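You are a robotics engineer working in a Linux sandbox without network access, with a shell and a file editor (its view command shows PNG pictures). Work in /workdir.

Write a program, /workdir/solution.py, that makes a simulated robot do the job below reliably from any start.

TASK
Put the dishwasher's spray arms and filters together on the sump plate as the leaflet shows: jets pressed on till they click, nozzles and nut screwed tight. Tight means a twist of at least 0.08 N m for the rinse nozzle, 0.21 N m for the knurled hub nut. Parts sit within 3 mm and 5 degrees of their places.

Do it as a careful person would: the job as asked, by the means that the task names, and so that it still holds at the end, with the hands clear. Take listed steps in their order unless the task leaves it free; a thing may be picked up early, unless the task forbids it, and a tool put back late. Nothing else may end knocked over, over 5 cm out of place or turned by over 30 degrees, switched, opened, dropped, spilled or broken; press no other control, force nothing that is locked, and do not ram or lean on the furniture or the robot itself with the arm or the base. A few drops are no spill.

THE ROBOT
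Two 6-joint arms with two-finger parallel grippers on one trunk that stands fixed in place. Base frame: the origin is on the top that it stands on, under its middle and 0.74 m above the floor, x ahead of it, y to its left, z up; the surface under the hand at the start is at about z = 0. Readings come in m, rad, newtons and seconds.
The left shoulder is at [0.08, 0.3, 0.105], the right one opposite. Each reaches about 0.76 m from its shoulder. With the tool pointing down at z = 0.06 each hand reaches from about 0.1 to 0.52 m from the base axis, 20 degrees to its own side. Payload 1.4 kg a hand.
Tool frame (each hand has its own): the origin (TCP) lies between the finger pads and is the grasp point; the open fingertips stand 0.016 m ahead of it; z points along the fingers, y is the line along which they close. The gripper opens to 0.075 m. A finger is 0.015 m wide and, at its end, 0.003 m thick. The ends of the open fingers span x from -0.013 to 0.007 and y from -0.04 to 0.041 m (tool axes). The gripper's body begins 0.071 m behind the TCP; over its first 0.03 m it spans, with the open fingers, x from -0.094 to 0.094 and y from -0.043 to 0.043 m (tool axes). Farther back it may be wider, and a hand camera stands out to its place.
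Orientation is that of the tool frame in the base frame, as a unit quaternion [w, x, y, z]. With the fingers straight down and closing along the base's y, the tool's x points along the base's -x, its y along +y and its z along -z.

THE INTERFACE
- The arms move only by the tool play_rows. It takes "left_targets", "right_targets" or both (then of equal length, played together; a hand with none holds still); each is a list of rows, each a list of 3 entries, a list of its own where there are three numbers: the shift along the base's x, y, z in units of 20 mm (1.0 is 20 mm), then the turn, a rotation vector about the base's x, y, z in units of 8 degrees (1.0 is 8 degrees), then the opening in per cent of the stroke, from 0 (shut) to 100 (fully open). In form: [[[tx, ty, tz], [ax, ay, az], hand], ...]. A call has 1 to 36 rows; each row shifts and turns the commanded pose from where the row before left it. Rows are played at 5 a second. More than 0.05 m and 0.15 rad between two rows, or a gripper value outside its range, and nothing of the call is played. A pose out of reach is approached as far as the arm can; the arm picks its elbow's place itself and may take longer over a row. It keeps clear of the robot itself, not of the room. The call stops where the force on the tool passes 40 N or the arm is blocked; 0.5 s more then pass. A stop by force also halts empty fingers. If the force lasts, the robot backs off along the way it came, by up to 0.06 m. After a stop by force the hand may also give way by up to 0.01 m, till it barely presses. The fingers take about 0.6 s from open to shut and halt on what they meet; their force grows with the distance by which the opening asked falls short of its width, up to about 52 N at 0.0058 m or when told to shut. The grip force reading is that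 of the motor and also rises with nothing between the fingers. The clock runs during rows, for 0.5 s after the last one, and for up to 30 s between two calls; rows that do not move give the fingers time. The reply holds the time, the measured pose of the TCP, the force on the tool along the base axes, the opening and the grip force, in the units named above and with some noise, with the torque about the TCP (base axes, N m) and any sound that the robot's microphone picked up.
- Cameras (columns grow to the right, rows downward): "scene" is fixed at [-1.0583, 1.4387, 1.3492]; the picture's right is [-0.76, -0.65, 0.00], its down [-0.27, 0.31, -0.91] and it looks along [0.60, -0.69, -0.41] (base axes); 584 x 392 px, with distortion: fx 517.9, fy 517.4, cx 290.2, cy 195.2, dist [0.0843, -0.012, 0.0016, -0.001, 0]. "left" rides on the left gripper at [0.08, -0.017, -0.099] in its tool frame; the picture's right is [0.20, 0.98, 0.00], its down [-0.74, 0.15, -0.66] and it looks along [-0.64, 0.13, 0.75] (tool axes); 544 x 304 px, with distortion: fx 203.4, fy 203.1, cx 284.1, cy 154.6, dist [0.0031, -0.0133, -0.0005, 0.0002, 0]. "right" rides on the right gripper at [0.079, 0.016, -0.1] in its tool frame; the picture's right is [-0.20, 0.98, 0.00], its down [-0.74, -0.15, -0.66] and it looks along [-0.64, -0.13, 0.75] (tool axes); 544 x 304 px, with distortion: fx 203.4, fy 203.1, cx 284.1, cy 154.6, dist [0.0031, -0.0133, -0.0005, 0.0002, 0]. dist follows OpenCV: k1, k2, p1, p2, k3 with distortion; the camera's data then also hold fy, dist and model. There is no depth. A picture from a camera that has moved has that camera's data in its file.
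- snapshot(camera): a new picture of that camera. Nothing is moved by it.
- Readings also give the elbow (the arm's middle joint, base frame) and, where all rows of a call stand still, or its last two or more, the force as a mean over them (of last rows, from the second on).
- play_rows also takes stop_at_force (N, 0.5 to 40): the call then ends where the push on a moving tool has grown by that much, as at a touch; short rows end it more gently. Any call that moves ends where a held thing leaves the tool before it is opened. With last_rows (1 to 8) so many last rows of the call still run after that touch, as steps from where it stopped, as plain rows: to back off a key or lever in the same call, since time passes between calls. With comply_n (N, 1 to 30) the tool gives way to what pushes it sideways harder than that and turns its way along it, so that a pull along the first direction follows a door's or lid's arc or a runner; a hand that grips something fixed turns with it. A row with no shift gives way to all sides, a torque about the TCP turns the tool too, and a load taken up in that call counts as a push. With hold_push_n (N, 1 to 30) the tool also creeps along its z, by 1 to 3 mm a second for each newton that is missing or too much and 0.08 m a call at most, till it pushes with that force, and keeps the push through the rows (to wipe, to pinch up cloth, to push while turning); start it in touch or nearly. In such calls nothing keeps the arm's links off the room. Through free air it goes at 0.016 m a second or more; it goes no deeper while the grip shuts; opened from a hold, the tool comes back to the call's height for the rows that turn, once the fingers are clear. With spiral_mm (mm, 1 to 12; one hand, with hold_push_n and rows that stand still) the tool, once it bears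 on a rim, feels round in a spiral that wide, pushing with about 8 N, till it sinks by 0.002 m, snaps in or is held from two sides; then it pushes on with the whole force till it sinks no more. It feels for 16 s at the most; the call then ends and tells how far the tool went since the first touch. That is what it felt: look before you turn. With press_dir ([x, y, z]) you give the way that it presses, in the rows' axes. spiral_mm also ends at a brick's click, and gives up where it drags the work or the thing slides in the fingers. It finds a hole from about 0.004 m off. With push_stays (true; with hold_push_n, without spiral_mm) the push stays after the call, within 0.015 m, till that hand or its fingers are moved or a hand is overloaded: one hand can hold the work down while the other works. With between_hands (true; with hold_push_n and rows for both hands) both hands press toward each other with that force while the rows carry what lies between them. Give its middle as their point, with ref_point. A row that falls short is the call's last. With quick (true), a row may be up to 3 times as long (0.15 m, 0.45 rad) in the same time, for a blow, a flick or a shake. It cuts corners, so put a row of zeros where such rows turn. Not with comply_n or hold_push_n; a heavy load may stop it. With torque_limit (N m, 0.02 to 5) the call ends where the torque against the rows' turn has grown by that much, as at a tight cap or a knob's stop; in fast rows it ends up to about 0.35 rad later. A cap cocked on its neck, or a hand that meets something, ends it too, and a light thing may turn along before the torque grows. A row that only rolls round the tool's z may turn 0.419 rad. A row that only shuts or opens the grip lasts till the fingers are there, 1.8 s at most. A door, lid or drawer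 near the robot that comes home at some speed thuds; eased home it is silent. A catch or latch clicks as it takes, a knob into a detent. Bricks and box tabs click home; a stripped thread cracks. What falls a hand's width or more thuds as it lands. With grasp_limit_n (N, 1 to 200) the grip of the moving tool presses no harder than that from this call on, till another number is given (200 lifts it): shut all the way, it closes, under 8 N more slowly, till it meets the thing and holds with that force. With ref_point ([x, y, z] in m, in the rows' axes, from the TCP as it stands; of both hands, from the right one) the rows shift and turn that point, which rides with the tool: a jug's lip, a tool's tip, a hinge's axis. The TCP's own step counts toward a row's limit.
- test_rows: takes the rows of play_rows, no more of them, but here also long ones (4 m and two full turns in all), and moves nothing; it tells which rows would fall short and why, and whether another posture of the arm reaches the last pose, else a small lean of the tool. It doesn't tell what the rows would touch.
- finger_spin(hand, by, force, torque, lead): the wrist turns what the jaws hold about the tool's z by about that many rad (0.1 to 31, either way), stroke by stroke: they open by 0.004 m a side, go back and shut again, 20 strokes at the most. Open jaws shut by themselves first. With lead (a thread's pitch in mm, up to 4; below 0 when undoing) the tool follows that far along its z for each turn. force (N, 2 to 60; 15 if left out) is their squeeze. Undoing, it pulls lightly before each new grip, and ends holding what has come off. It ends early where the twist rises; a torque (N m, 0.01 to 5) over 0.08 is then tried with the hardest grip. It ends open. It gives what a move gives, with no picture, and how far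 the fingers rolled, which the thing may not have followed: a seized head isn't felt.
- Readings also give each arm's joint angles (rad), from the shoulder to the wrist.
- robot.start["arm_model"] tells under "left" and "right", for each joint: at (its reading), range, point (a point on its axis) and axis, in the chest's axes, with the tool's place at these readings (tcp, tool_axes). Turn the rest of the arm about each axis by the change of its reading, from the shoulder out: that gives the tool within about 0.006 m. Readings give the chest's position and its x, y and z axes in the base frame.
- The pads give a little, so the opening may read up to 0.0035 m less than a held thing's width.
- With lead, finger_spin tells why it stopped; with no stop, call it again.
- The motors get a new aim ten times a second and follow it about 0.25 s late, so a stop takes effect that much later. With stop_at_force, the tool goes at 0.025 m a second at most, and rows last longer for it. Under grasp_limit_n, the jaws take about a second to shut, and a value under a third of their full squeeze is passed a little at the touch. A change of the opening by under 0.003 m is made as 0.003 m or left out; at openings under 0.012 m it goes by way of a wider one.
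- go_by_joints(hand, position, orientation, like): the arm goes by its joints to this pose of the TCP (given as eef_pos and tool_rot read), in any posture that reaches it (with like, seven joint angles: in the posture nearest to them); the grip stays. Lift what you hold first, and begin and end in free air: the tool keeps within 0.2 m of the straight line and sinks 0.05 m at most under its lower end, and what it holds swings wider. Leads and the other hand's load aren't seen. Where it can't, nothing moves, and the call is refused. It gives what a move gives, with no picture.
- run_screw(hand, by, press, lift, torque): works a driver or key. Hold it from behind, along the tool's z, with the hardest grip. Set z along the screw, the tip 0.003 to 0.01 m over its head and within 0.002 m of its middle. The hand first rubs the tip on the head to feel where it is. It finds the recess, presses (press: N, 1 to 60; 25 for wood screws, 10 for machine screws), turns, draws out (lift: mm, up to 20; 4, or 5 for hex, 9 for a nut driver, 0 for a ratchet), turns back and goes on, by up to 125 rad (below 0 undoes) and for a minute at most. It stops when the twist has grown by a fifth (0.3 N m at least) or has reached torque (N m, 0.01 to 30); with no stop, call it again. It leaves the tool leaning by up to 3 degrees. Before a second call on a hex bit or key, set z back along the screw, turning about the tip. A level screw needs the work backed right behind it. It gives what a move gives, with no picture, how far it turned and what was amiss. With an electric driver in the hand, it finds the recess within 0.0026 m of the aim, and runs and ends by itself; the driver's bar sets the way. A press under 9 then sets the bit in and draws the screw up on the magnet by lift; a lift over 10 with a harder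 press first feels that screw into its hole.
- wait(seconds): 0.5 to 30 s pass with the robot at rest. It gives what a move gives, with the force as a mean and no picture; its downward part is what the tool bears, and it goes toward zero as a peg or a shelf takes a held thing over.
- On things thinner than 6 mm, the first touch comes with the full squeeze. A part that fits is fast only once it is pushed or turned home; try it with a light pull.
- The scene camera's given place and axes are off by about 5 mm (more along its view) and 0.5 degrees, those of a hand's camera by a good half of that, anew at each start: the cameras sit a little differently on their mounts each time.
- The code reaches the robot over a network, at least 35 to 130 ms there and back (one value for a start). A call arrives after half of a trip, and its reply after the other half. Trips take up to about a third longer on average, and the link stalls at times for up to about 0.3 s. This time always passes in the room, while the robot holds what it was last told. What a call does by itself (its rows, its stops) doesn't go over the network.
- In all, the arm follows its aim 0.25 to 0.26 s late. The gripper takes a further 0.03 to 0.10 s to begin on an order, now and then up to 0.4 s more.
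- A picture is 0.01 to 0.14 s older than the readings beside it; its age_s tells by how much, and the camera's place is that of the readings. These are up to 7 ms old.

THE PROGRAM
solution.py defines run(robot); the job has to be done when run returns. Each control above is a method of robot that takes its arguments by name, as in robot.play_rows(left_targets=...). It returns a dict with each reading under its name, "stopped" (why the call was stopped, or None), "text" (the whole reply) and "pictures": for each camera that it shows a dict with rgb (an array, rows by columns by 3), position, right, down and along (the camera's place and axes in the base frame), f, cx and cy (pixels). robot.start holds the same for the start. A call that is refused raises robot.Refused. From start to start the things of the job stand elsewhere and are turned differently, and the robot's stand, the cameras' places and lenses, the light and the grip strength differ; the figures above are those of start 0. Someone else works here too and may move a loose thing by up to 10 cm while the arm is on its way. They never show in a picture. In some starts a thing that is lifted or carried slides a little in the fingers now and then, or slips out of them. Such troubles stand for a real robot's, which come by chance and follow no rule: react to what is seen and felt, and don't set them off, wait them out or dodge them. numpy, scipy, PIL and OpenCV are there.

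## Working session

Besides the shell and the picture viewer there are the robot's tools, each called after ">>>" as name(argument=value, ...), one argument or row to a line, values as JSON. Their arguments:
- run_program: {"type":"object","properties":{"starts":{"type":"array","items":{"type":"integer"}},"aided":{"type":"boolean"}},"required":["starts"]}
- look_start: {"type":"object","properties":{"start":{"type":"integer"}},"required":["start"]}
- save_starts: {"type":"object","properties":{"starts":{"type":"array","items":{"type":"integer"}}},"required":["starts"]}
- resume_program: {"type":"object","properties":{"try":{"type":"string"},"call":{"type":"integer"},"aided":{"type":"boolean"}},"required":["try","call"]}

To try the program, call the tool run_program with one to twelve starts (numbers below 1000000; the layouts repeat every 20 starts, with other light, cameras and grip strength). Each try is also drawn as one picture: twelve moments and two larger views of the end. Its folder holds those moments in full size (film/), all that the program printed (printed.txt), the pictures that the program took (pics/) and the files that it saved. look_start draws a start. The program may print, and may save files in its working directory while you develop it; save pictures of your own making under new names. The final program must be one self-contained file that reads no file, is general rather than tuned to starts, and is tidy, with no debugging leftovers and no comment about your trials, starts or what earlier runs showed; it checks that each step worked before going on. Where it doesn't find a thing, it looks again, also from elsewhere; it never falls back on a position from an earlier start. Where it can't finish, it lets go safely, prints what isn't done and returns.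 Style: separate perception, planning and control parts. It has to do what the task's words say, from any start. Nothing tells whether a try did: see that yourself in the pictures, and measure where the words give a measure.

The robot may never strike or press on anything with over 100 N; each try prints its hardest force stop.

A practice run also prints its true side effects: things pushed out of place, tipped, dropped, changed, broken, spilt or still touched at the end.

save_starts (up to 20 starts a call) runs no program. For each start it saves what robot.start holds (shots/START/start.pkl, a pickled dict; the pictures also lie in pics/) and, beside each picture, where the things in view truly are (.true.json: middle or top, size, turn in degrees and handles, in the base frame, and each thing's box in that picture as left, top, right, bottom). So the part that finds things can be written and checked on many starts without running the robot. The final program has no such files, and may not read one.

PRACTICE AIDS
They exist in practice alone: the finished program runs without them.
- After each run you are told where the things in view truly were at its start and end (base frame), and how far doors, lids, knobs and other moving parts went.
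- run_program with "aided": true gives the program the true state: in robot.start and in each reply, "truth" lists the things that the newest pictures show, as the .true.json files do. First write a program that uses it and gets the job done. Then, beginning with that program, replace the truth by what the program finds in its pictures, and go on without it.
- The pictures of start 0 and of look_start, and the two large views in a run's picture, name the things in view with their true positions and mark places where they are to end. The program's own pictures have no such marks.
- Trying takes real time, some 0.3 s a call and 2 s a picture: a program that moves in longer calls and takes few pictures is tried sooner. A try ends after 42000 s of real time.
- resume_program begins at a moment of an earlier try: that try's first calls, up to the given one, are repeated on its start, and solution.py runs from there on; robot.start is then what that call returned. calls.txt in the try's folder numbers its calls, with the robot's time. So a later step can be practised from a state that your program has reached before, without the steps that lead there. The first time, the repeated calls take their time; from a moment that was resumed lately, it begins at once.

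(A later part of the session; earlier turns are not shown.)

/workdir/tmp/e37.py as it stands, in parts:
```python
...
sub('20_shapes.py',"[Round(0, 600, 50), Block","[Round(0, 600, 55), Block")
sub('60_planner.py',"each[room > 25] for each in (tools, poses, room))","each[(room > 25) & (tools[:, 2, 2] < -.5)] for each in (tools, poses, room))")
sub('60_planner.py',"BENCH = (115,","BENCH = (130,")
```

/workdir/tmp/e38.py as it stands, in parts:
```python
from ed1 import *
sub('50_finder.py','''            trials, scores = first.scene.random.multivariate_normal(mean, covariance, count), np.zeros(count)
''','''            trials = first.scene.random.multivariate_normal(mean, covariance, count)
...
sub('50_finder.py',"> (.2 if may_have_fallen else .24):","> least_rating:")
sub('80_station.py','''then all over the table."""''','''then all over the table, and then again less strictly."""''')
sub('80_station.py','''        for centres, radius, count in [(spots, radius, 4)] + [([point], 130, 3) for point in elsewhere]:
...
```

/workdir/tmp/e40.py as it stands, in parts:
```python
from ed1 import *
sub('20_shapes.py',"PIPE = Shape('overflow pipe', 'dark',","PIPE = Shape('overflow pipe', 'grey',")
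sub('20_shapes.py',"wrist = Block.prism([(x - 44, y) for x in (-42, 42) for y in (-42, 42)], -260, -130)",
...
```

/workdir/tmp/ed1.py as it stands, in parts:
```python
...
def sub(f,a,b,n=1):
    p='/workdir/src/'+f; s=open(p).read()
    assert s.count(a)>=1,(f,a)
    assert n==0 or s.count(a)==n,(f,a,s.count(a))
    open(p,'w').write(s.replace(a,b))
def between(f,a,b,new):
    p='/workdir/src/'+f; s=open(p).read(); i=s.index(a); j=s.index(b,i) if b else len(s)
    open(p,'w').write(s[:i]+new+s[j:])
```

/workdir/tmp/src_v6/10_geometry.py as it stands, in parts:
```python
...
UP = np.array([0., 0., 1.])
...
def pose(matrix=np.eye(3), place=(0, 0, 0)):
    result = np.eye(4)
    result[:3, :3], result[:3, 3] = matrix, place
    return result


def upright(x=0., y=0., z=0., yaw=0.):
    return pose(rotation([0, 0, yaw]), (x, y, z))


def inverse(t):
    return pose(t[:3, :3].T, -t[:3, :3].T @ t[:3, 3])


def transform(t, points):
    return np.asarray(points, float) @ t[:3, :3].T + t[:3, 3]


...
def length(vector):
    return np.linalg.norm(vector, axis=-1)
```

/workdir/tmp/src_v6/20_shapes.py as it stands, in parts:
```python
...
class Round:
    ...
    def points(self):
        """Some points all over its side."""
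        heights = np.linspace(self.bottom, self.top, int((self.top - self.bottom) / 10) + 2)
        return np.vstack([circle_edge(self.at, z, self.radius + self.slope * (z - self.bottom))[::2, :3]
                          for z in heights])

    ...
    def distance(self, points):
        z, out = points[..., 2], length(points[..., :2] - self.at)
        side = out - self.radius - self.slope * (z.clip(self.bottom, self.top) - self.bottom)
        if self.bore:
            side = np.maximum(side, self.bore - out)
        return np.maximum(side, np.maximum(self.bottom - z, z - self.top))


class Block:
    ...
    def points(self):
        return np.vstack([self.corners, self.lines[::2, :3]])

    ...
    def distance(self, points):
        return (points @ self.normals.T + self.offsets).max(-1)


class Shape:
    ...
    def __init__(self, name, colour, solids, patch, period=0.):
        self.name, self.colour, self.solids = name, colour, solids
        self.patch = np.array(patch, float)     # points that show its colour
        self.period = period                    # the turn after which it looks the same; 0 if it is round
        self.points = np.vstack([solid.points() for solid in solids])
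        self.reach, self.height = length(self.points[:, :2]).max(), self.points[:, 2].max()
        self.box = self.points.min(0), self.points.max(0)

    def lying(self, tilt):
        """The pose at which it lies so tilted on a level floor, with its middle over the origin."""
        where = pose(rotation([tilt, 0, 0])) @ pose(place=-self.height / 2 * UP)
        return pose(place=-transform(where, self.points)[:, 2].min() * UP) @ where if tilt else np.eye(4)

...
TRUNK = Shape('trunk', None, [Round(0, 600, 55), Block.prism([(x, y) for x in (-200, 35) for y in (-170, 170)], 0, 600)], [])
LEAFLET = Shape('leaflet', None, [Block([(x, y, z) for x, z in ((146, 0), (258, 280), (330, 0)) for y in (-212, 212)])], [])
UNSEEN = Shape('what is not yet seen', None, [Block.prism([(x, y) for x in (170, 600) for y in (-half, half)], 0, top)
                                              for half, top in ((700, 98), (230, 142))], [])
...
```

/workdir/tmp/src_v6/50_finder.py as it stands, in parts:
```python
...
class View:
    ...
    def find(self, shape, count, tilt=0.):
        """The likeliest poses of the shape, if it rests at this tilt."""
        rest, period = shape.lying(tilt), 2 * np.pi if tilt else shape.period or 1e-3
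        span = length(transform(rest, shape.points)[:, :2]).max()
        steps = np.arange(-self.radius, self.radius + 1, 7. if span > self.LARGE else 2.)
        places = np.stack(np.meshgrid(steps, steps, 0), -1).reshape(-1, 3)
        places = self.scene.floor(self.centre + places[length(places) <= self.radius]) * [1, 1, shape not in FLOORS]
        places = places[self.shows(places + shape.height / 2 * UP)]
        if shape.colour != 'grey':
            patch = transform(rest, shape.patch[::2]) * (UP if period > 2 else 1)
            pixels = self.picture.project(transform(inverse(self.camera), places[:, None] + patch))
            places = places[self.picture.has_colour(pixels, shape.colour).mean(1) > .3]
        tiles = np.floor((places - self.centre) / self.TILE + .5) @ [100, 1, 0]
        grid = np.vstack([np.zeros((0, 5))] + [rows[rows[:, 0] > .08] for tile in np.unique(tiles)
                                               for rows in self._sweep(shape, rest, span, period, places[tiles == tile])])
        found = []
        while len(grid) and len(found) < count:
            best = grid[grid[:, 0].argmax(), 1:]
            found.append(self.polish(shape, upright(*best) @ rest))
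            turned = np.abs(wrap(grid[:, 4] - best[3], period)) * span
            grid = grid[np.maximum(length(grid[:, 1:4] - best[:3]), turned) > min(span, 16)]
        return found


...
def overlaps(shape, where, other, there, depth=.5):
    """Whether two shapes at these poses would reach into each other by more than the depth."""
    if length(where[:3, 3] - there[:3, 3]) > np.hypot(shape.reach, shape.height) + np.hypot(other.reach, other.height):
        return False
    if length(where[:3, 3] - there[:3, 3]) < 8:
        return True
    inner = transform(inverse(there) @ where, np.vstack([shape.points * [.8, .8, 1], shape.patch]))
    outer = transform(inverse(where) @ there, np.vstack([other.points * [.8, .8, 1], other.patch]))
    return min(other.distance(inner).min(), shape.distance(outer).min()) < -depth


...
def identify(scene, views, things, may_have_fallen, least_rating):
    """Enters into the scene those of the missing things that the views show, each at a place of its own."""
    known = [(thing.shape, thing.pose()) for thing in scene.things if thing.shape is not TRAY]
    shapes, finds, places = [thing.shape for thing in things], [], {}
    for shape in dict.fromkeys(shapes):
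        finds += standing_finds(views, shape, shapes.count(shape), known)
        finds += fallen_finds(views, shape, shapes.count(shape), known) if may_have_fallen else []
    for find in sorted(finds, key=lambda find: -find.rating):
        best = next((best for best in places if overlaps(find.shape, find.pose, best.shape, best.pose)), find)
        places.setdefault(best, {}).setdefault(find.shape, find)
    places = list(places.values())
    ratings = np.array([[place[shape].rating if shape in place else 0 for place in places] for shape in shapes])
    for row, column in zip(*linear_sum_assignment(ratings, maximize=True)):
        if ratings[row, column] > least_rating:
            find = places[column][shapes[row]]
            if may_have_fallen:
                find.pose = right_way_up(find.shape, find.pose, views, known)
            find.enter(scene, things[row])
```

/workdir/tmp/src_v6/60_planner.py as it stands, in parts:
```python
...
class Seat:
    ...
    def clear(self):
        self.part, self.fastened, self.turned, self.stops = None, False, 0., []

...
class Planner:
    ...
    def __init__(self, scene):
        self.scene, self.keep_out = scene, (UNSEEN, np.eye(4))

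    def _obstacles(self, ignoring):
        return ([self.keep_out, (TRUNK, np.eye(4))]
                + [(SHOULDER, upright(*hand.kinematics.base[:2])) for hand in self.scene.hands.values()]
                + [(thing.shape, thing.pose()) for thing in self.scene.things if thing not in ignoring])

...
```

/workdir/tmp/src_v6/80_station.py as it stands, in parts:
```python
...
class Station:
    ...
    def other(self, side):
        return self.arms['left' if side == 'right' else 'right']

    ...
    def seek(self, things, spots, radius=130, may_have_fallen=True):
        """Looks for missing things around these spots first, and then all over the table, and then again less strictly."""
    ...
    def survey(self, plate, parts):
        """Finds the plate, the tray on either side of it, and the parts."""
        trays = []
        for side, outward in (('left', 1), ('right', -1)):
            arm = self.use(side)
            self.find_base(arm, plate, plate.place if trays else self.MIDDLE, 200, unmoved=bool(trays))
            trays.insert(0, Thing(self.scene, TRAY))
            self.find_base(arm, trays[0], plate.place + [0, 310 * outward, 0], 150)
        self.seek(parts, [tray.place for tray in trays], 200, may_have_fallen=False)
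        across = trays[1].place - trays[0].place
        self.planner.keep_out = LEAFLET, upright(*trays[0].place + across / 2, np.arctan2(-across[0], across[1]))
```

```bash
cd /workdir && cat src/40_scene.py
```

```text
# ======================================================================== perception: the scene

def spread(shift, turn):
    """Six standard deviations: of a shift (one number or three), and of a turn in degrees (likewise)."""
    return np.r_[np.broadcast_to(shift, 3), np.broadcast_to(turn, 3) * DEG]


class Frame:
    """A pose within a parent frame, whose six errors are part of the scene's Kalman filter."""

    def __init__(self, scene, parent, local, deviation):
        self.parent, self.local, self.index = parent, local, scene.enrol(self, deviation)

    def own_pose(self, error):
        return self.local @ twist(error)

    def own_twists(self):
        return adjoint(self.pose())

    def absorb(self, error):
        self.local = self.own_pose(error)

    def pose(self, errors=None):
        """The pose in the base frame, or what it would be with these corrections."""
        own = self.own_pose(np.zeros(6) if errors is None else errors[self.index])
        return own if self.parent is None else self.parent.pose(errors) @ own

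    def twists(self, size):
        """How each error of the scene moves this frame, as twists in the base frame."""
        result = np.zeros((6, size)) if self.parent is None else self.parent.twists(size)
        result[:, self.index] += self.own_twists()
        return result

    def rides_on(self, frame):
        return self is frame or (self.parent is not None and self.parent.rides_on(frame))

    @property
    def place(self):
        return self.pose()[:3, 3]


class Joints(Frame):
    """The tool as the joint readings place it; its errors are the readings' offsets."""

    def __init__(self, scene, parent, kinematics):
        super().__init__(scene, parent, None, np.array([.5, .7, .7, 2.2, 2.2, 2.2]) * DEG)
        self.kinematics, self.posture, self.offsets = kinematics, kinematics.home, np.zeros(6)

    def own_pose(self, error):
        return self.kinematics.tool(self.posture + self.offsets + error)

    def own_twists(self):
        return adjoint(self.parent.pose()) @ self.kinematics.jacobian(self.posture + self.offsets, np.zeros(3))

    def absorb(self, error):
        self.offsets = self.offsets + error


class Thing(Frame):
    def __init__(self, scene, shape, parent=None):
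        super().__init__(scene, parent, np.eye(4), spread(.01, .01))
        self.shape = shape
        self.fit, self.seen = 1., 0.    # how well it matched the last picture, and what share of it was in view


class Hand:
    """Where an arm's tool and camera truly are, given its readings."""

    WANDER = spread(.8, .25)    # the error that changes from posture to posture

    def __init__(self, scene, start, side):
        self.scene, self.side, self.kinematics = scene, side, Kinematics(start, side)
        self.base = Frame(scene, None, np.eye(4), spread(15, (.5, .9, .3)))
        self.joints = Joints(scene, self.base, self.kinematics)
        self.flange = Frame(scene, self.joints, np.eye(4), spread((1, 1, 2), .1))
        self.tool = Frame(scene, self.flange, np.eye(4), self.WANDER)
        mount = inverse(self.kinematics.home_tool) @ Picture(start['pictures'][side]).read_pose
        self.camera = Frame(scene, self.tool, pose(place=-2 * UP) @ mount, spread(2.5, .25))
        self.gap = 1000 * start[side + '_finger_gap']
        self.fingers = Thing(scene, hand_shapes(side, self.gap)[0], self.tool)
        scene.constrain(self.tool, None, spread(3, 90))

    def follow(self, posture, gap):
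        """Takes in a new reading."""
        travel = length(posture - self.joints.posture)
        if travel > 3e-4:
            kept = np.exp(-(travel + .015) / .6)
            self.tool.local = twist(kept * untwist(self.tool.local))
            self.scene.loosen(self.tool, np.sqrt(1 - kept ** 2) * self.WANDER, kept)
        self.joints.posture = posture
        if abs(gap - self.gap) > .3:
            self.gap, self.fingers.shape = gap, hand_shapes(self.side, gap)[0]

    def tool_at(self, posture):
        """The tool's true pose at these readings."""
        return (self.base.local @ self.kinematics.tool(posture + self.joints.offsets)
                @ self.flange.local @ self.tool.local)

    def posture_for(self, goal, near=None):
        """The readings at which the tool truly is at the goal, and their margin to the joints' limits."""
        goal = inverse(self.base.local) @ goal @ inverse(self.flange.local @ self.tool.local)
        posture, found = self.kinematics.solve(goal, None if near is None else near + self.joints.offsets)
        posture = posture - self.joints.offsets
        return posture, np.where(found, self.kinematics.margin(posture), -1.)


class Sight:
    """The edges of one thing that a camera should see."""

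    def __init__(self, picture, camera, shape, where, screens):
        edges = shape.edges(transform(inverse(where), camera[:3, 3]))
        relative = inverse(camera) @ where
        points = transform(relative, edges[:, :3])
        pixels = picture.project(points)
        stretch = picture.project(points + .1 * edges[:, 3:] @ relative[:3, :3].T) - pixels
        visible = ~shape.hides(*self.rays(camera, where, transform(where, edges[:, :3])))
        whole = max(visible.sum(), 1)
        visible &= picture.contains(pixels) & (length(points[:, :2]) < 1.6 * points[:, 2]) & (length(stretch) > .01)
        for other, there in screens:
            if visible.any():
                eye, rays = self.rays(camera, there, transform(where, edges[visible, :3]))
                if length(np.cross(rays / length(rays)[:, None], eye)).min() < np.hypot(other.reach, other.height):
                    visible[visible] = ~other.hides(eye, rays, skin=-1. if other.name == 'hand' else 0.)
        self.share = visible.sum() / whole
        self.own_points, self.points = edges[visible, :3], points[visible]
        self.normals = stretch[visible, ::-1] * [1, -1] / length(stretch[visible])[:, None]
        self.weights = np.minimum(length(stretch[visible]) * 10 / 3, 1)

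    @staticmethod
    def rays(camera, where, points):
        eye = transform(inverse(where), camera[:3, 3])
        return eye, transform(inverse(where), points) - eye

    def gradients(self, picture, points):
        """How far a twist of the thing, in the camera's frame, moves each edge along its normal."""
        pixels = picture.project(points)
        slopes = np.einsum('kni,ni->nk', picture.project(points + .01 * np.eye(3)[:, None]) - pixels, self.normals) * 100
        return np.c_[slopes, np.cross(points, slopes)]

    def match(self, picture, points):
        return self.weights @ picture.support(picture.project(points), self.normals, 0) / max(self.weights.sum(), 4)


def best_shift(picture, points, normals, weights, twists, scales, random):
    """Searches a normal distribution for the motion of the points that best lays them on the picture's edges.

    One standard deviation of each unknown gives each point a twist, and moves it by about `scales` pixels.
    """
    moves = (twists[:, :3] + np.cross(twists[:, 3:], points[:, :, None], axis=1)).transpose(2, 0, 1)

    def scores(trials, level):
        pixels = picture.project(points + np.tensordot(trials, moves, 1))
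        return picture.support(pixels, normals, level) @ weights - (trials ** 2).sum(-1) / 4

    effort = np.clip(np.log(np.prod(np.maximum(scales, 1))) / 5, .25, 1.5)
    trials = 1.3 * random.standard_normal((int(1500 * effort), len(scales)))
    trials = trials[np.argsort(-scores(trials, 1 + int(length(scales) > 12)))]
    for step, level, keep in ((3, 1, 48), (2, 1, 36), (1.4, 1, 24), (1.4, 1, 16), (1, 0, 12), (.7, 0, 6), (.5, 0, 4)):
        trials = trials[:int(np.ceil(keep * effort)), None]
        tries = random.standard_normal((len(trials), int(100 / keep ** .5), len(scales)))
        tries *= np.minimum(step / scales, .6) * (random.random(tries.shape) < 2.5 / len(scales))
        trials = np.concatenate([trials, trials + tries], axis=1)
        score = scores(trials, level)
        trials = trials[np.arange(len(trials)), score.argmax(1)][np.argsort(-score.max(1))]
    return trials[0]


class Scene:
    """A Kalman filter over the poses of all things and the errors of both arms."""

    def __init__(self, start):
        self.frames, self.things, self.covariance = [], [], np.zeros((0, 0))
        self.random = np.random.default_rng(0)
        self.hands = {side: Hand(self, start, side) for side in ('left', 'right')}

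    @property
    def size(self):
        return len(self.covariance)

    def remember(self):
        """The present state, for `recall` to return to."""
        return self.covariance.copy(), list(self.things), [(frame, dict(vars(frame))) for frame in self.frames]

    def recall(self, memory):
        covariance, things, states = memory
        self.covariance, self.things, self.frames = covariance.copy(), list(things), [frame for frame, _ in states]
        for frame, state in states:
            vars(frame).update(state)

    def enrol(self, frame, deviation):
        index = slice(self.size, self.size + 6)
        self.covariance = np.pad(self.covariance, (0, 6))
        self.covariance[index, index] = np.diag(deviation ** 2)
        self.frames.append(frame)
        return index

    def stand(self, thing, where, deviation, seen_from):
        """Takes a thing to stand here, as it was seen from a frame whose own place is less certain."""
        self.put(thing, None, where, deviation * [0, 0, 1, 1, 1, 0] + spread((40, 40, 0), (0, 0, 20)))
        self.constrain(thing, seen_from, deviation + spread((0, 0, 99), (99, 99, 0)))
        if thing not in self.things:
            self.things.append(thing)

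    def lose(self, thing):
        """The thing is not where it was thought to be; that place is kept as the first to search."""
        self.reparent(thing, None)
        self.things.remove(thing)

    def loosen(self, frame, deviation, kept=1., axes=np.eye(4)):
        """Makes a frame's pose less certain, as when it may have moved along and about these axes of its own."""
        self.covariance[frame.index] *= kept
        self.covariance[:, frame.index] *= kept
        self.covariance[frame.index, frame.index] += (adjoint(axes) * deviation) @ (adjoint(axes) * deviation).T

    def relative_twists(self, frame, reference):
        twists = frame.twists(self.size) - (0 if reference is None else reference.twists(self.size))
        return adjoint(inverse(frame.pose())) @ twists

    def constrain(self, frame, reference, deviation, miss=np.zeros(6)):
        """Takes in that a frame's pose relative to another is off by `miss`, give or take the deviation."""
        rows = self.relative_twists(frame, reference)
        gain = self.covariance @ rows.T @ np.linalg.inv(rows @ self.covariance @ rows.T + np.diag(deviation ** 2))
        self.covariance = self.covariance - gain @ rows @ self.covariance
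        self._correct(gain @ miss)

    def reparent(self, thing, parent):
        """From now on the thing moves with another frame."""
        change = np.eye(self.size)
        change[thing.index] = self.relative_twists(thing, parent)
        self.covariance = change @ self.covariance @ change.T
        thing.local = thing.pose() if parent is None else inverse(parent.pose()) @ thing.pose()
        thing.parent = parent

    def put(self, thing, parent, local, deviation):
        """Forgets where the thing was, and takes it to be here."""
        thing.parent, thing.local = parent, local
        self.loosen(thing, deviation, kept=0.)

    def _correct(self, errors):
        for frame in self.frames:
            frame.absorb(errors[frame.index])

    def floor(self, points):
        """The points, set down on the table, a tray or the plate."""
        result = np.asarray(points) * [1., 1, 0]
        for thing in self.things:
            if thing.shape in FLOORS:
                inside = np.abs(transform(inverse(thing.pose()), result)) < thing.shape.box[1]
                result[..., 2] += FLOORS[thing.shape] * inside[..., :2].all(-1)
        return result

    def _sights(self, picture, hand, things, errors):
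        camera = hand.camera.pose(errors)
        screens = {thing: (thing.shape, thing.pose(errors))
                   for thing in self.things + [hand.fingers for hand in self.hands.values()]}
        sights = {}
        for thing in things:
            others = [screen for other, screen in screens.items() if other is not thing and other.shape is not TRAY]
            sight = Sight(picture, camera, *screens[thing], others)
            if sight.weights.sum() > 3:
                sights[thing] = sight
        return sights

    def _align(self, picture, sights, twists):
        """Coarse corrections, sought along the few directions in which the picture may differ most."""
        values, vectors = np.linalg.eigh(self.covariance)
        root = vectors * np.sqrt(values.clip(0))
        effect = np.zeros((self.size, self.size))
        for thing, sight in sights.items():
            rows = sight.gradients(picture, sight.points) * np.sqrt(sight.weights / sight.weights.sum())[:, None]
            effect += (twists[thing] @ root).T @ (rows.T @ rows) @ twists[thing] @ root
        values, vectors = np.linalg.eigh(effect / np.sqrt(max(len(sights), 1)))
        large = np.flatnonzero(values > .12)[-10:]
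        if values[-1] < .4:
            return np.zeros(self.size)
        modes, scales = root @ vectors[:, large], np.sqrt(values[large])
        samples = []
        for thing, sight in sights.items():
            every = slice(0, None, 1 + len(sight.points) // (900 // (len(sights) + 5)))
            weights = sight.weights[every] * 4 * np.sqrt(sight.weights.sum()) / sight.weights[every].sum()
            samples.append((sight.points[every], sight.normals[every], weights,
                            np.repeat([twists[thing] @ modes], len(weights), axis=0)))
        return modes @ best_shift(picture, *map(np.concatenate, zip(*samples)), scales, self.random)

    def _refine(self, picture, hand, sights, twists, errors):
        """Fine corrections, their covariance, and how well each thing then matches."""
        for reach in (3, 2.5, 2, 2, 1.5, 1.5):
            information, pull, fits = np.zeros((self.size, self.size)), np.zeros(self.size), {}
            camera = inverse(hand.camera.pose(errors))
            for thing, sight in sights.items():
                points = transform(camera @ thing.pose(errors), sight.own_points)
                offsets, strength = picture.nearest_edges(picture.project(points), sight.normals, reach)
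                weights = sight.weights * np.minimum(strength / 10, 1) ** 2 / (1 + (3 * offsets / reach) ** 2) ** 2
                fits[thing] = sight.match(picture, points)
                trust = np.clip(fits[thing] / .15 - .7, 0 if reach < 2.5 else .5, 1)
                weights *= trust * min(1, 2 / np.sqrt(weights.sum() + 1e-9)) / .3 ** 2
                rows = sight.gradients(picture, points)
                information += twists[thing].T @ (rows.T @ (rows * weights[:, None])) @ twists[thing]
                pull += twists[thing].T @ (rows.T @ (weights * offsets))
            covariance = np.linalg.solve(np.eye(self.size) + self.covariance @ information, self.covariance)
            errors = covariance @ (pull + information @ errors)
        return errors, (covariance + covariance.T) / 2, fits

    def observe(self, picture, hand, attempts=1):
        """Fits the things to a picture from this hand, and notes on each how well it matched."""
        things = self.things + [hand.fingers]
        expected = self._sights(picture, hand, things, None)
        to_camera, camera_twists = adjoint(inverse(hand.camera.pose())), hand.camera.twists(self.size)
        twists = {thing: to_camera @ (thing.twists(self.size) - camera_twists) for thing in things}
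        results = []
        for _ in range(attempts):
            errors = self._align(picture, expected, twists)
            sights = self._sights(picture, hand, things, errors) if errors.any() else expected
            errors, covariance, fits = self._refine(picture, hand, sights, twists, errors)
            merit = sum(fit * np.sqrt(sights[thing].weights.sum()) for thing, fit in fits.items())
            results.append((merit, errors, covariance, fits, sights))
        _, errors, self.covariance, fits, sights = max(results, key=lambda result: result[0])
        self._correct(errors)
        for thing in things:
            thing.fit, thing.seen = (fits[thing], sights[thing].share) if thing in sights else (thing.fit, 0.)

    def reconsider(self, picture, hand, thing, deviation, axes=np.eye(4)):
        """Takes a thing to have moved within the deviation, if it then matches the picture clearly better."""
        before, fit = self.remember(), thing.fit
        self.loosen(thing, deviation, axes=axes)
        self.observe(picture, hand, attempts=3)
        if thing.fit < max(fit + .07, .22):
            self.recall(before)
```

```bash
cd /workdir/tmp && cat > e_a.py <<'EOF'
from ed1 import *
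sub('20_shapes.py',"        self.box = self.points.min(0), self.points.max(0)\n","        self.box, self.middle = (self.points.min(0), self.points.max(0)), self.height / 2 * UP\n")
sub('20_shapes.py',"pose(place=-self.height / 2 * UP)","pose(place=-self.middle)")
sub('50_finder.py',"shape.height / 2 * UP","shape.middle",2)
sub('50_finder.py',"    if length(where[:3, 3] - there[:3, 3]) < 8:\n        return True\n","    if length(transform(where, shape.middle) - transform(there, other.middle)) < 8:\n        return True\n")
sub('50_finder.py',"    for find in sorted(finds, key=lambda find: -find.rating):\n","""    for fixture, there in scene.fixtures:   # the leaflet has drawings of the parts
        finds = [find for find in finds if fixture.distance(transform(inverse(there) @ find.pose, [find.shape.middle])) > 0]
    for find in sorted(finds, key=lambda find: -find.rating):
""")
sub('40_scene.py',"        self.frames, self.things, self.covariance = [], [], np.zeros((0, 0))\n","        self.frames, self.things, self.covariance = [], [], np.zeros((0, 0))\n        self.fixtures = [(TRUNK, np.eye(4))]    # shapes and poses of what is only to be kept clear of\n")
sub('60_planner.py',"self.scene, self.keep_out = scene, (UNSEEN, np.eye(4))","self.scene, self.unseen = scene, [(UNSEEN, np.eye(4))]")
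sub('60_planner.py',"([self.keep_out, (TRUNK, np.eye(4))]","(self.unseen + self.scene.fixtures")
between('80_station.py',"        self.seek(parts, [tray.place",None,"""        across = trays[1].place - trays[0].place
        self.scene.fixtures.append((LEAFLET, upright(*trays[0].place + across / 2, np.arctan2(-across[0], across[1]))))
        self.seek(parts, [tray.place for tray in trays], 200, may_have_fallen=False)
        self.planner.unseen.clear()
""")
EOF
python3 e_a.py && cd .. && python3 build.py && grep -n "keep_out" -r src dev/*.py tmp/f*.py; cat src/10_geometry.py | sed -n 1,101p; cat dev/dbg.py
```

```text
"""Assembles a dishwasher's spray arms and filters on the sump plate.

Perception  fits the outlines of the known parts to the hand cameras' pictures and so keeps one
            estimate of where every part, and each hand, truly is.
Planning    chooses hands, grasps and paths that can be reached and touch nothing.
Control     moves the soft arms precisely in spite of their friction.
The job     follows the leaflet's steps and checks each one before it goes on.

Lengths are in millimetres and angles in radians, except at the robot's own interface.
"""
import re
from itertools import islice, product

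import cv2
import numpy as np
from scipy.optimize import linear_sum_assignment
from scipy.spatial import ConvexHull
from scipy.spatial.transform import Rotation

DEG = np.pi / 180
UP = np.array([0., 0., 1.])


class Trouble(Exception):
    """A step did not go as it should."""


# ======================================================================== geometry

def rotation(vector):
    return cv2.Rodrigues(np.asarray(vector, float))[0]


def rotation_vector(matrix):
    return Rotation.from_matrix(matrix).as_rotvec()


def pose(matrix=np.eye(3), place=(0, 0, 0)):
    result = np.eye(4)
    result[:3, :3], result[:3, 3] = matrix, place
    return result


def upright(x=0., y=0., z=0., yaw=0.):
    return pose(rotation([0, 0, yaw]), (x, y, z))


def inverse(t):
    return pose(t[:3, :3].T, -t[:3, :3].T @ t[:3, 3])


def transform(t, points):
    return np.asarray(points, float) @ t[:3, :3].T + t[:3, 3]


def twist(vector):
    """The pose given by a shift and a rotation vector."""
    return pose(rotation(vector[3:]), vector[:3])


def untwist(t):
    return np.r_[t[:3, 3], rotation_vector(t[:3, :3])]


def moved(t, shift, turn):
    """A pose shifted along, and turned about, the axes of the frame that it is given in."""
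    return pose(rotation(turn) @ t[:3, :3], t[:3, 3] + shift)


def difference(t, start):
    """The shift and the turn that move the start to t."""
    return t[:3, 3] - start[:3, 3], rotation_vector(t[:3, :3] @ start[:3, :3].T)


def turned(t, point, turn):
    """A pose turned about a point."""
    return pose(rotation(turn), point) @ pose(place=-point) @ t


def adjoint(t):
    """Carries a small twist from the frame t into the frame that t is given in."""
    result = np.zeros((6, 6))
    result[:3, :3] = result[3:, 3:] = t[:3, :3]
    result[:3, 3:] = np.cross(t[:3, 3], t[:3, :3].T).T
    return result


def yaw_of(t):
    return np.arctan2(t[1, 0], t[0, 0])


def tilt_of(t):
    return np.arccos(np.clip(t[2, 2], -1, 1))


def wrap(angle, period=2 * np.pi):
    return (angle + period / 2) % period - period / 2


def length(vector):
    return np.linalg.norm(vector, axis=-1)
import sys; sys.path.insert(0,'/workdir/dev'); sys.path.insert(0,'/workdir/tmp')
import pickle, time
from sol import *
np.set_printoptions(suppress=True,linewidth=200,precision=2)
SH={s.name:s for s in (PLATE,CUP,PIPE,BUSH,WASH_ARM,SLEEVE,RINSE_ARM,COLLAR,NUT,JET,NOZZLE)}
def overlay(scene,pic,hand,things=None,s=3,crop=None):
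    im=cv2.resize(pic.rgb[:,:,::-1].astype('u1'),None,fx=s,fy=s,interpolation=cv2.INTER_CUBIC)
    for t,si in scene._sights(pic,hand,scene.things if things is None else things,np.zeros(scene.size)).items():
        for p in pic.project(si.points): cv2.circle(im,tuple(np.round(((p+.5)*s-.5)*16).astype(int)),12,(0,0,255),-1,cv2.LINE_AA,4)
    if crop: im=im[crop[1]*s:crop[3]*s,crop[0]*s:crop[2]*s]
    return im
def truth_pose(t):
    c=np.array(t['centre'])*1e3; s=SH[t['name']]
    return upright(c[0],c[1],t['foot_top_z'][0]*1e3,np.radians(t['yaw']+(90 if s is PLATE else 0)))
def feed(scene,r):
    for h,H in scene.hands.items(): H.follow(H.kinematics.read(r,h),1e3*r[h+'_finger_gap'])
class Rec:
    def __init__(s,robot):
        s.robot=robot; s.start=robot.start; s.log=[('start',{},s.strip(robot.start))]; s.Refused=robot.Refused
    def strip(s,r):
        r=dict(r); r['pictures']={k:{a:b for a,b in v.items() if a!='rgb'} for k,v in r.get('pictures',{}).items()}; return r
    def __getattr__(s,n):
        def f(**k):
            r=getattr(s.robot,n)(**k); s.log.append((n,k,s.strip(r))); return r
        return f
    def save(s): pickle.dump(s.log,open('log.pkl','wb'))
def load_log(run,start=None):
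    import glob
    d=glob.glob(f'/workdir/runs/{int(run):03d}_start'+('*' if start is None else str(start)))[0]; log=pickle.load(open(d+'/log.pkl','rb'))
    files=sorted(f for f in glob.glob(d+'/pics/*.png') if '/000_' not in f); k=0
    snaps=[x for x in log[1:] if x[2]['pictures']]; files=[f for f in files if 'scene' not in f]
    for h,p in log[0][2]['pictures'].items(): p['file']=f'{d}/pics/000_{h}.png'
    for x,f in zip(snaps[::-1],files[::-1]):
        for h,p in x[2]['pictures'].items(): p['file']=f; assert h in f,(h,f)
    return log
def with_rgb(r):
    r=dict(r); r['pictures']={h:{**p,'rgb':cv2.imread(p['file'])[:,:,::-1]} for h,p in r['pictures'].items()}; return r
def all_truth(n):
    import json,glob
    return json.load(open(f'/workdir/shots/{n}/pics/000_scene.true.json'))['things']
def union_truth(n):
    import json
    out=[]
    for c in ('scene','left','right'):
        for t in json.load(open(f'/workdir/shots/{n%20}/pics/000_{c}.true.json'))['things']:
            if t['name'] in SH and not any(u['name']==t['name'] and np.allclose(u['centre'],t['centre'],atol=.004) for u in out): out.append(t)
    return out
def truth_scene(sc,n):
    for t in union_truth(n):
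        s=SH[t['name']]; sc.things.append(Thing(sc,s,None,truth_pose(t),spread((1,1,.2),(.1,.1,1 if s.period else .01))))
    for t in sc.things:
        if t.shape is PLATE: return t
def seats_of(plate,wash,rinse):
    S=[Seat(CUP,plate,upright(*a,PLATE_FLOOR),13) for a in SEATS]+[Seat(PIPE,plate,upright(*SOCKET,PLATE_FLOOR),20)]
    def ring(s,z,yaw=0): return Seat(s,plate,upright(0,0,z,yaw),SPINDLE_TOP-z)
    S+=[ring(BUSH,52),ring(WASH_ARM,64,90*DEG)]
    S+=[Seat(JET,wash,upright(k*x,0,17),8) for k in (1,-1) for x in JET_STUDS]
    S+=[ring(SLEEVE,81),ring(RINSE_ARM,105,35*DEG)]
    S+=[Seat(NOZZLE,rinse,upright(k*x,0,14),8) for k in (1,-1) for x in NOZZLE_STUDS]
    return S+[ring(COLLAR,121),ring(NUT,129)]
def tell(job,thing,ref=None):
    """estimate vs truth of the nearest thing of that name in the last reply"""
    T=[t for t in job.link.robot.log[-1][2].get('truth',[]) if t['name']==thing.shape.name]
    if not T: return 'no truth'
    t=min(T,key=lambda t:length(np.array(t['centre'][:2])*1e3-thing.place[:2]))
    return 'true %s z%s yaw %s tilt %s'%(np.array(t['centre'][:2])*1e3,np.array(t['foot_top_z'])*1e3,t['yaw'],t['tilt'])
def sounds(r):
    known=('t:','left_','right_','chest','head','left joints','right joints')
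    return [l for l in r['text'].split('\n') if not l.startswith(known)]
import sol as _sol
_G={id(v):k for k,v in vars(_sol).items() if isinstance(v,(Shape,))}
class _P(pickle.Pickler):
    def persistent_id(s,o):
        if isinstance(o,Rec): return 'rec'
        if isinstance(o,Shape): return _G.get(id(o))
def save_state(state,rec,name=None):
    n=rec.first+len(rec.log)-1
    _P(open('state_%d.pkl'%n,'wb')).dump(state); return n
def load_state(run,n,rec,start='*'):
    import glob
    class U(pickle.Unpickler):
        def persistent_load(s,k): return rec if k=='rec' else getattr(_sol,k)
    if rec: rec.first=n
    return U(open(glob.glob('/workdir/runs/%03d_start%s/state_%d.pkl'%(run,start,n))[0],'rb')).load()
Rec.first=0
def trace_looks():
    look0=Job.look
    def look(job,arm,*a,**k):
        p=look0(job,arm,*a,**k); rec=job.link.robot; sc=job.scene
        cv2.imwrite('o%03d.jpg'%(rec.first+len(rec.log)-1),overlay(sc,p,arm.hand,sc.things+[arm.hand.fingers],2)[::-1,::-1]); return p
    Job.look=look
def replay(run,start=None):
    """yields (index,name,args,reply,picture or None)"""
    import glob,os
    d=glob.glob('/workdir/runs/%03d_start%s'%(run,'*' if start is None else start))[0]; log=pickle.load(open(d+'/log.pkl','rb'))
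    files=sorted((f for f in glob.glob(d+'/pics/*.png') if '/000_' not in f and 'scene' not in f),key=lambda f:int(os.path.basename(f).split('_')[0]))
    n=sum(x[0]=='snapshot' for x in log); files=iter(files[len(files)-n:])
    for i,(name,k,r) in enumerate(log):
        yield i,name,k,r,(Picture({**r['pictures'][k['camera']],'rgb':cv2.imread(next(files))[:,:,::-1]}) if name=='snapshot' else None)
def tray_truth(n):
    T=union_truth(n); out={}
    for side,nom,ref in (('left',(350,290),(450,345)),('right',(350,-330),(445,-335))):
        c=[t for t in T if t['name']=='filter cup' and (t['centre'][1]>0)==(side=='left')][0]
        out[side]=np.array(c['centre'][:2])*1e3+(rotation([0,0,np.radians(c['yaw']+90)])[:2,:2]@(np.array(nom)-ref))
    return out
def first_scene(run,s):
    import glob
    d=glob.glob('/workdir/runs/%03d_start%d'%(run,s))[0]; st=pickle.load(open(d+'/log.pkl','rb'))[0][2]
    st['pictures']={h:{**p,'rgb':cv2.imread(f'{d}/pics/000_{h}.png')[:,:,::-1]} for h,p in st['pictures'].items()}
    sc=Scene(st); feed(sc,st)
    for h,H in sc.hands.items(): sc.observe(Picture(st['pictures'][h]),H,[H.fingers])
    return sc
```

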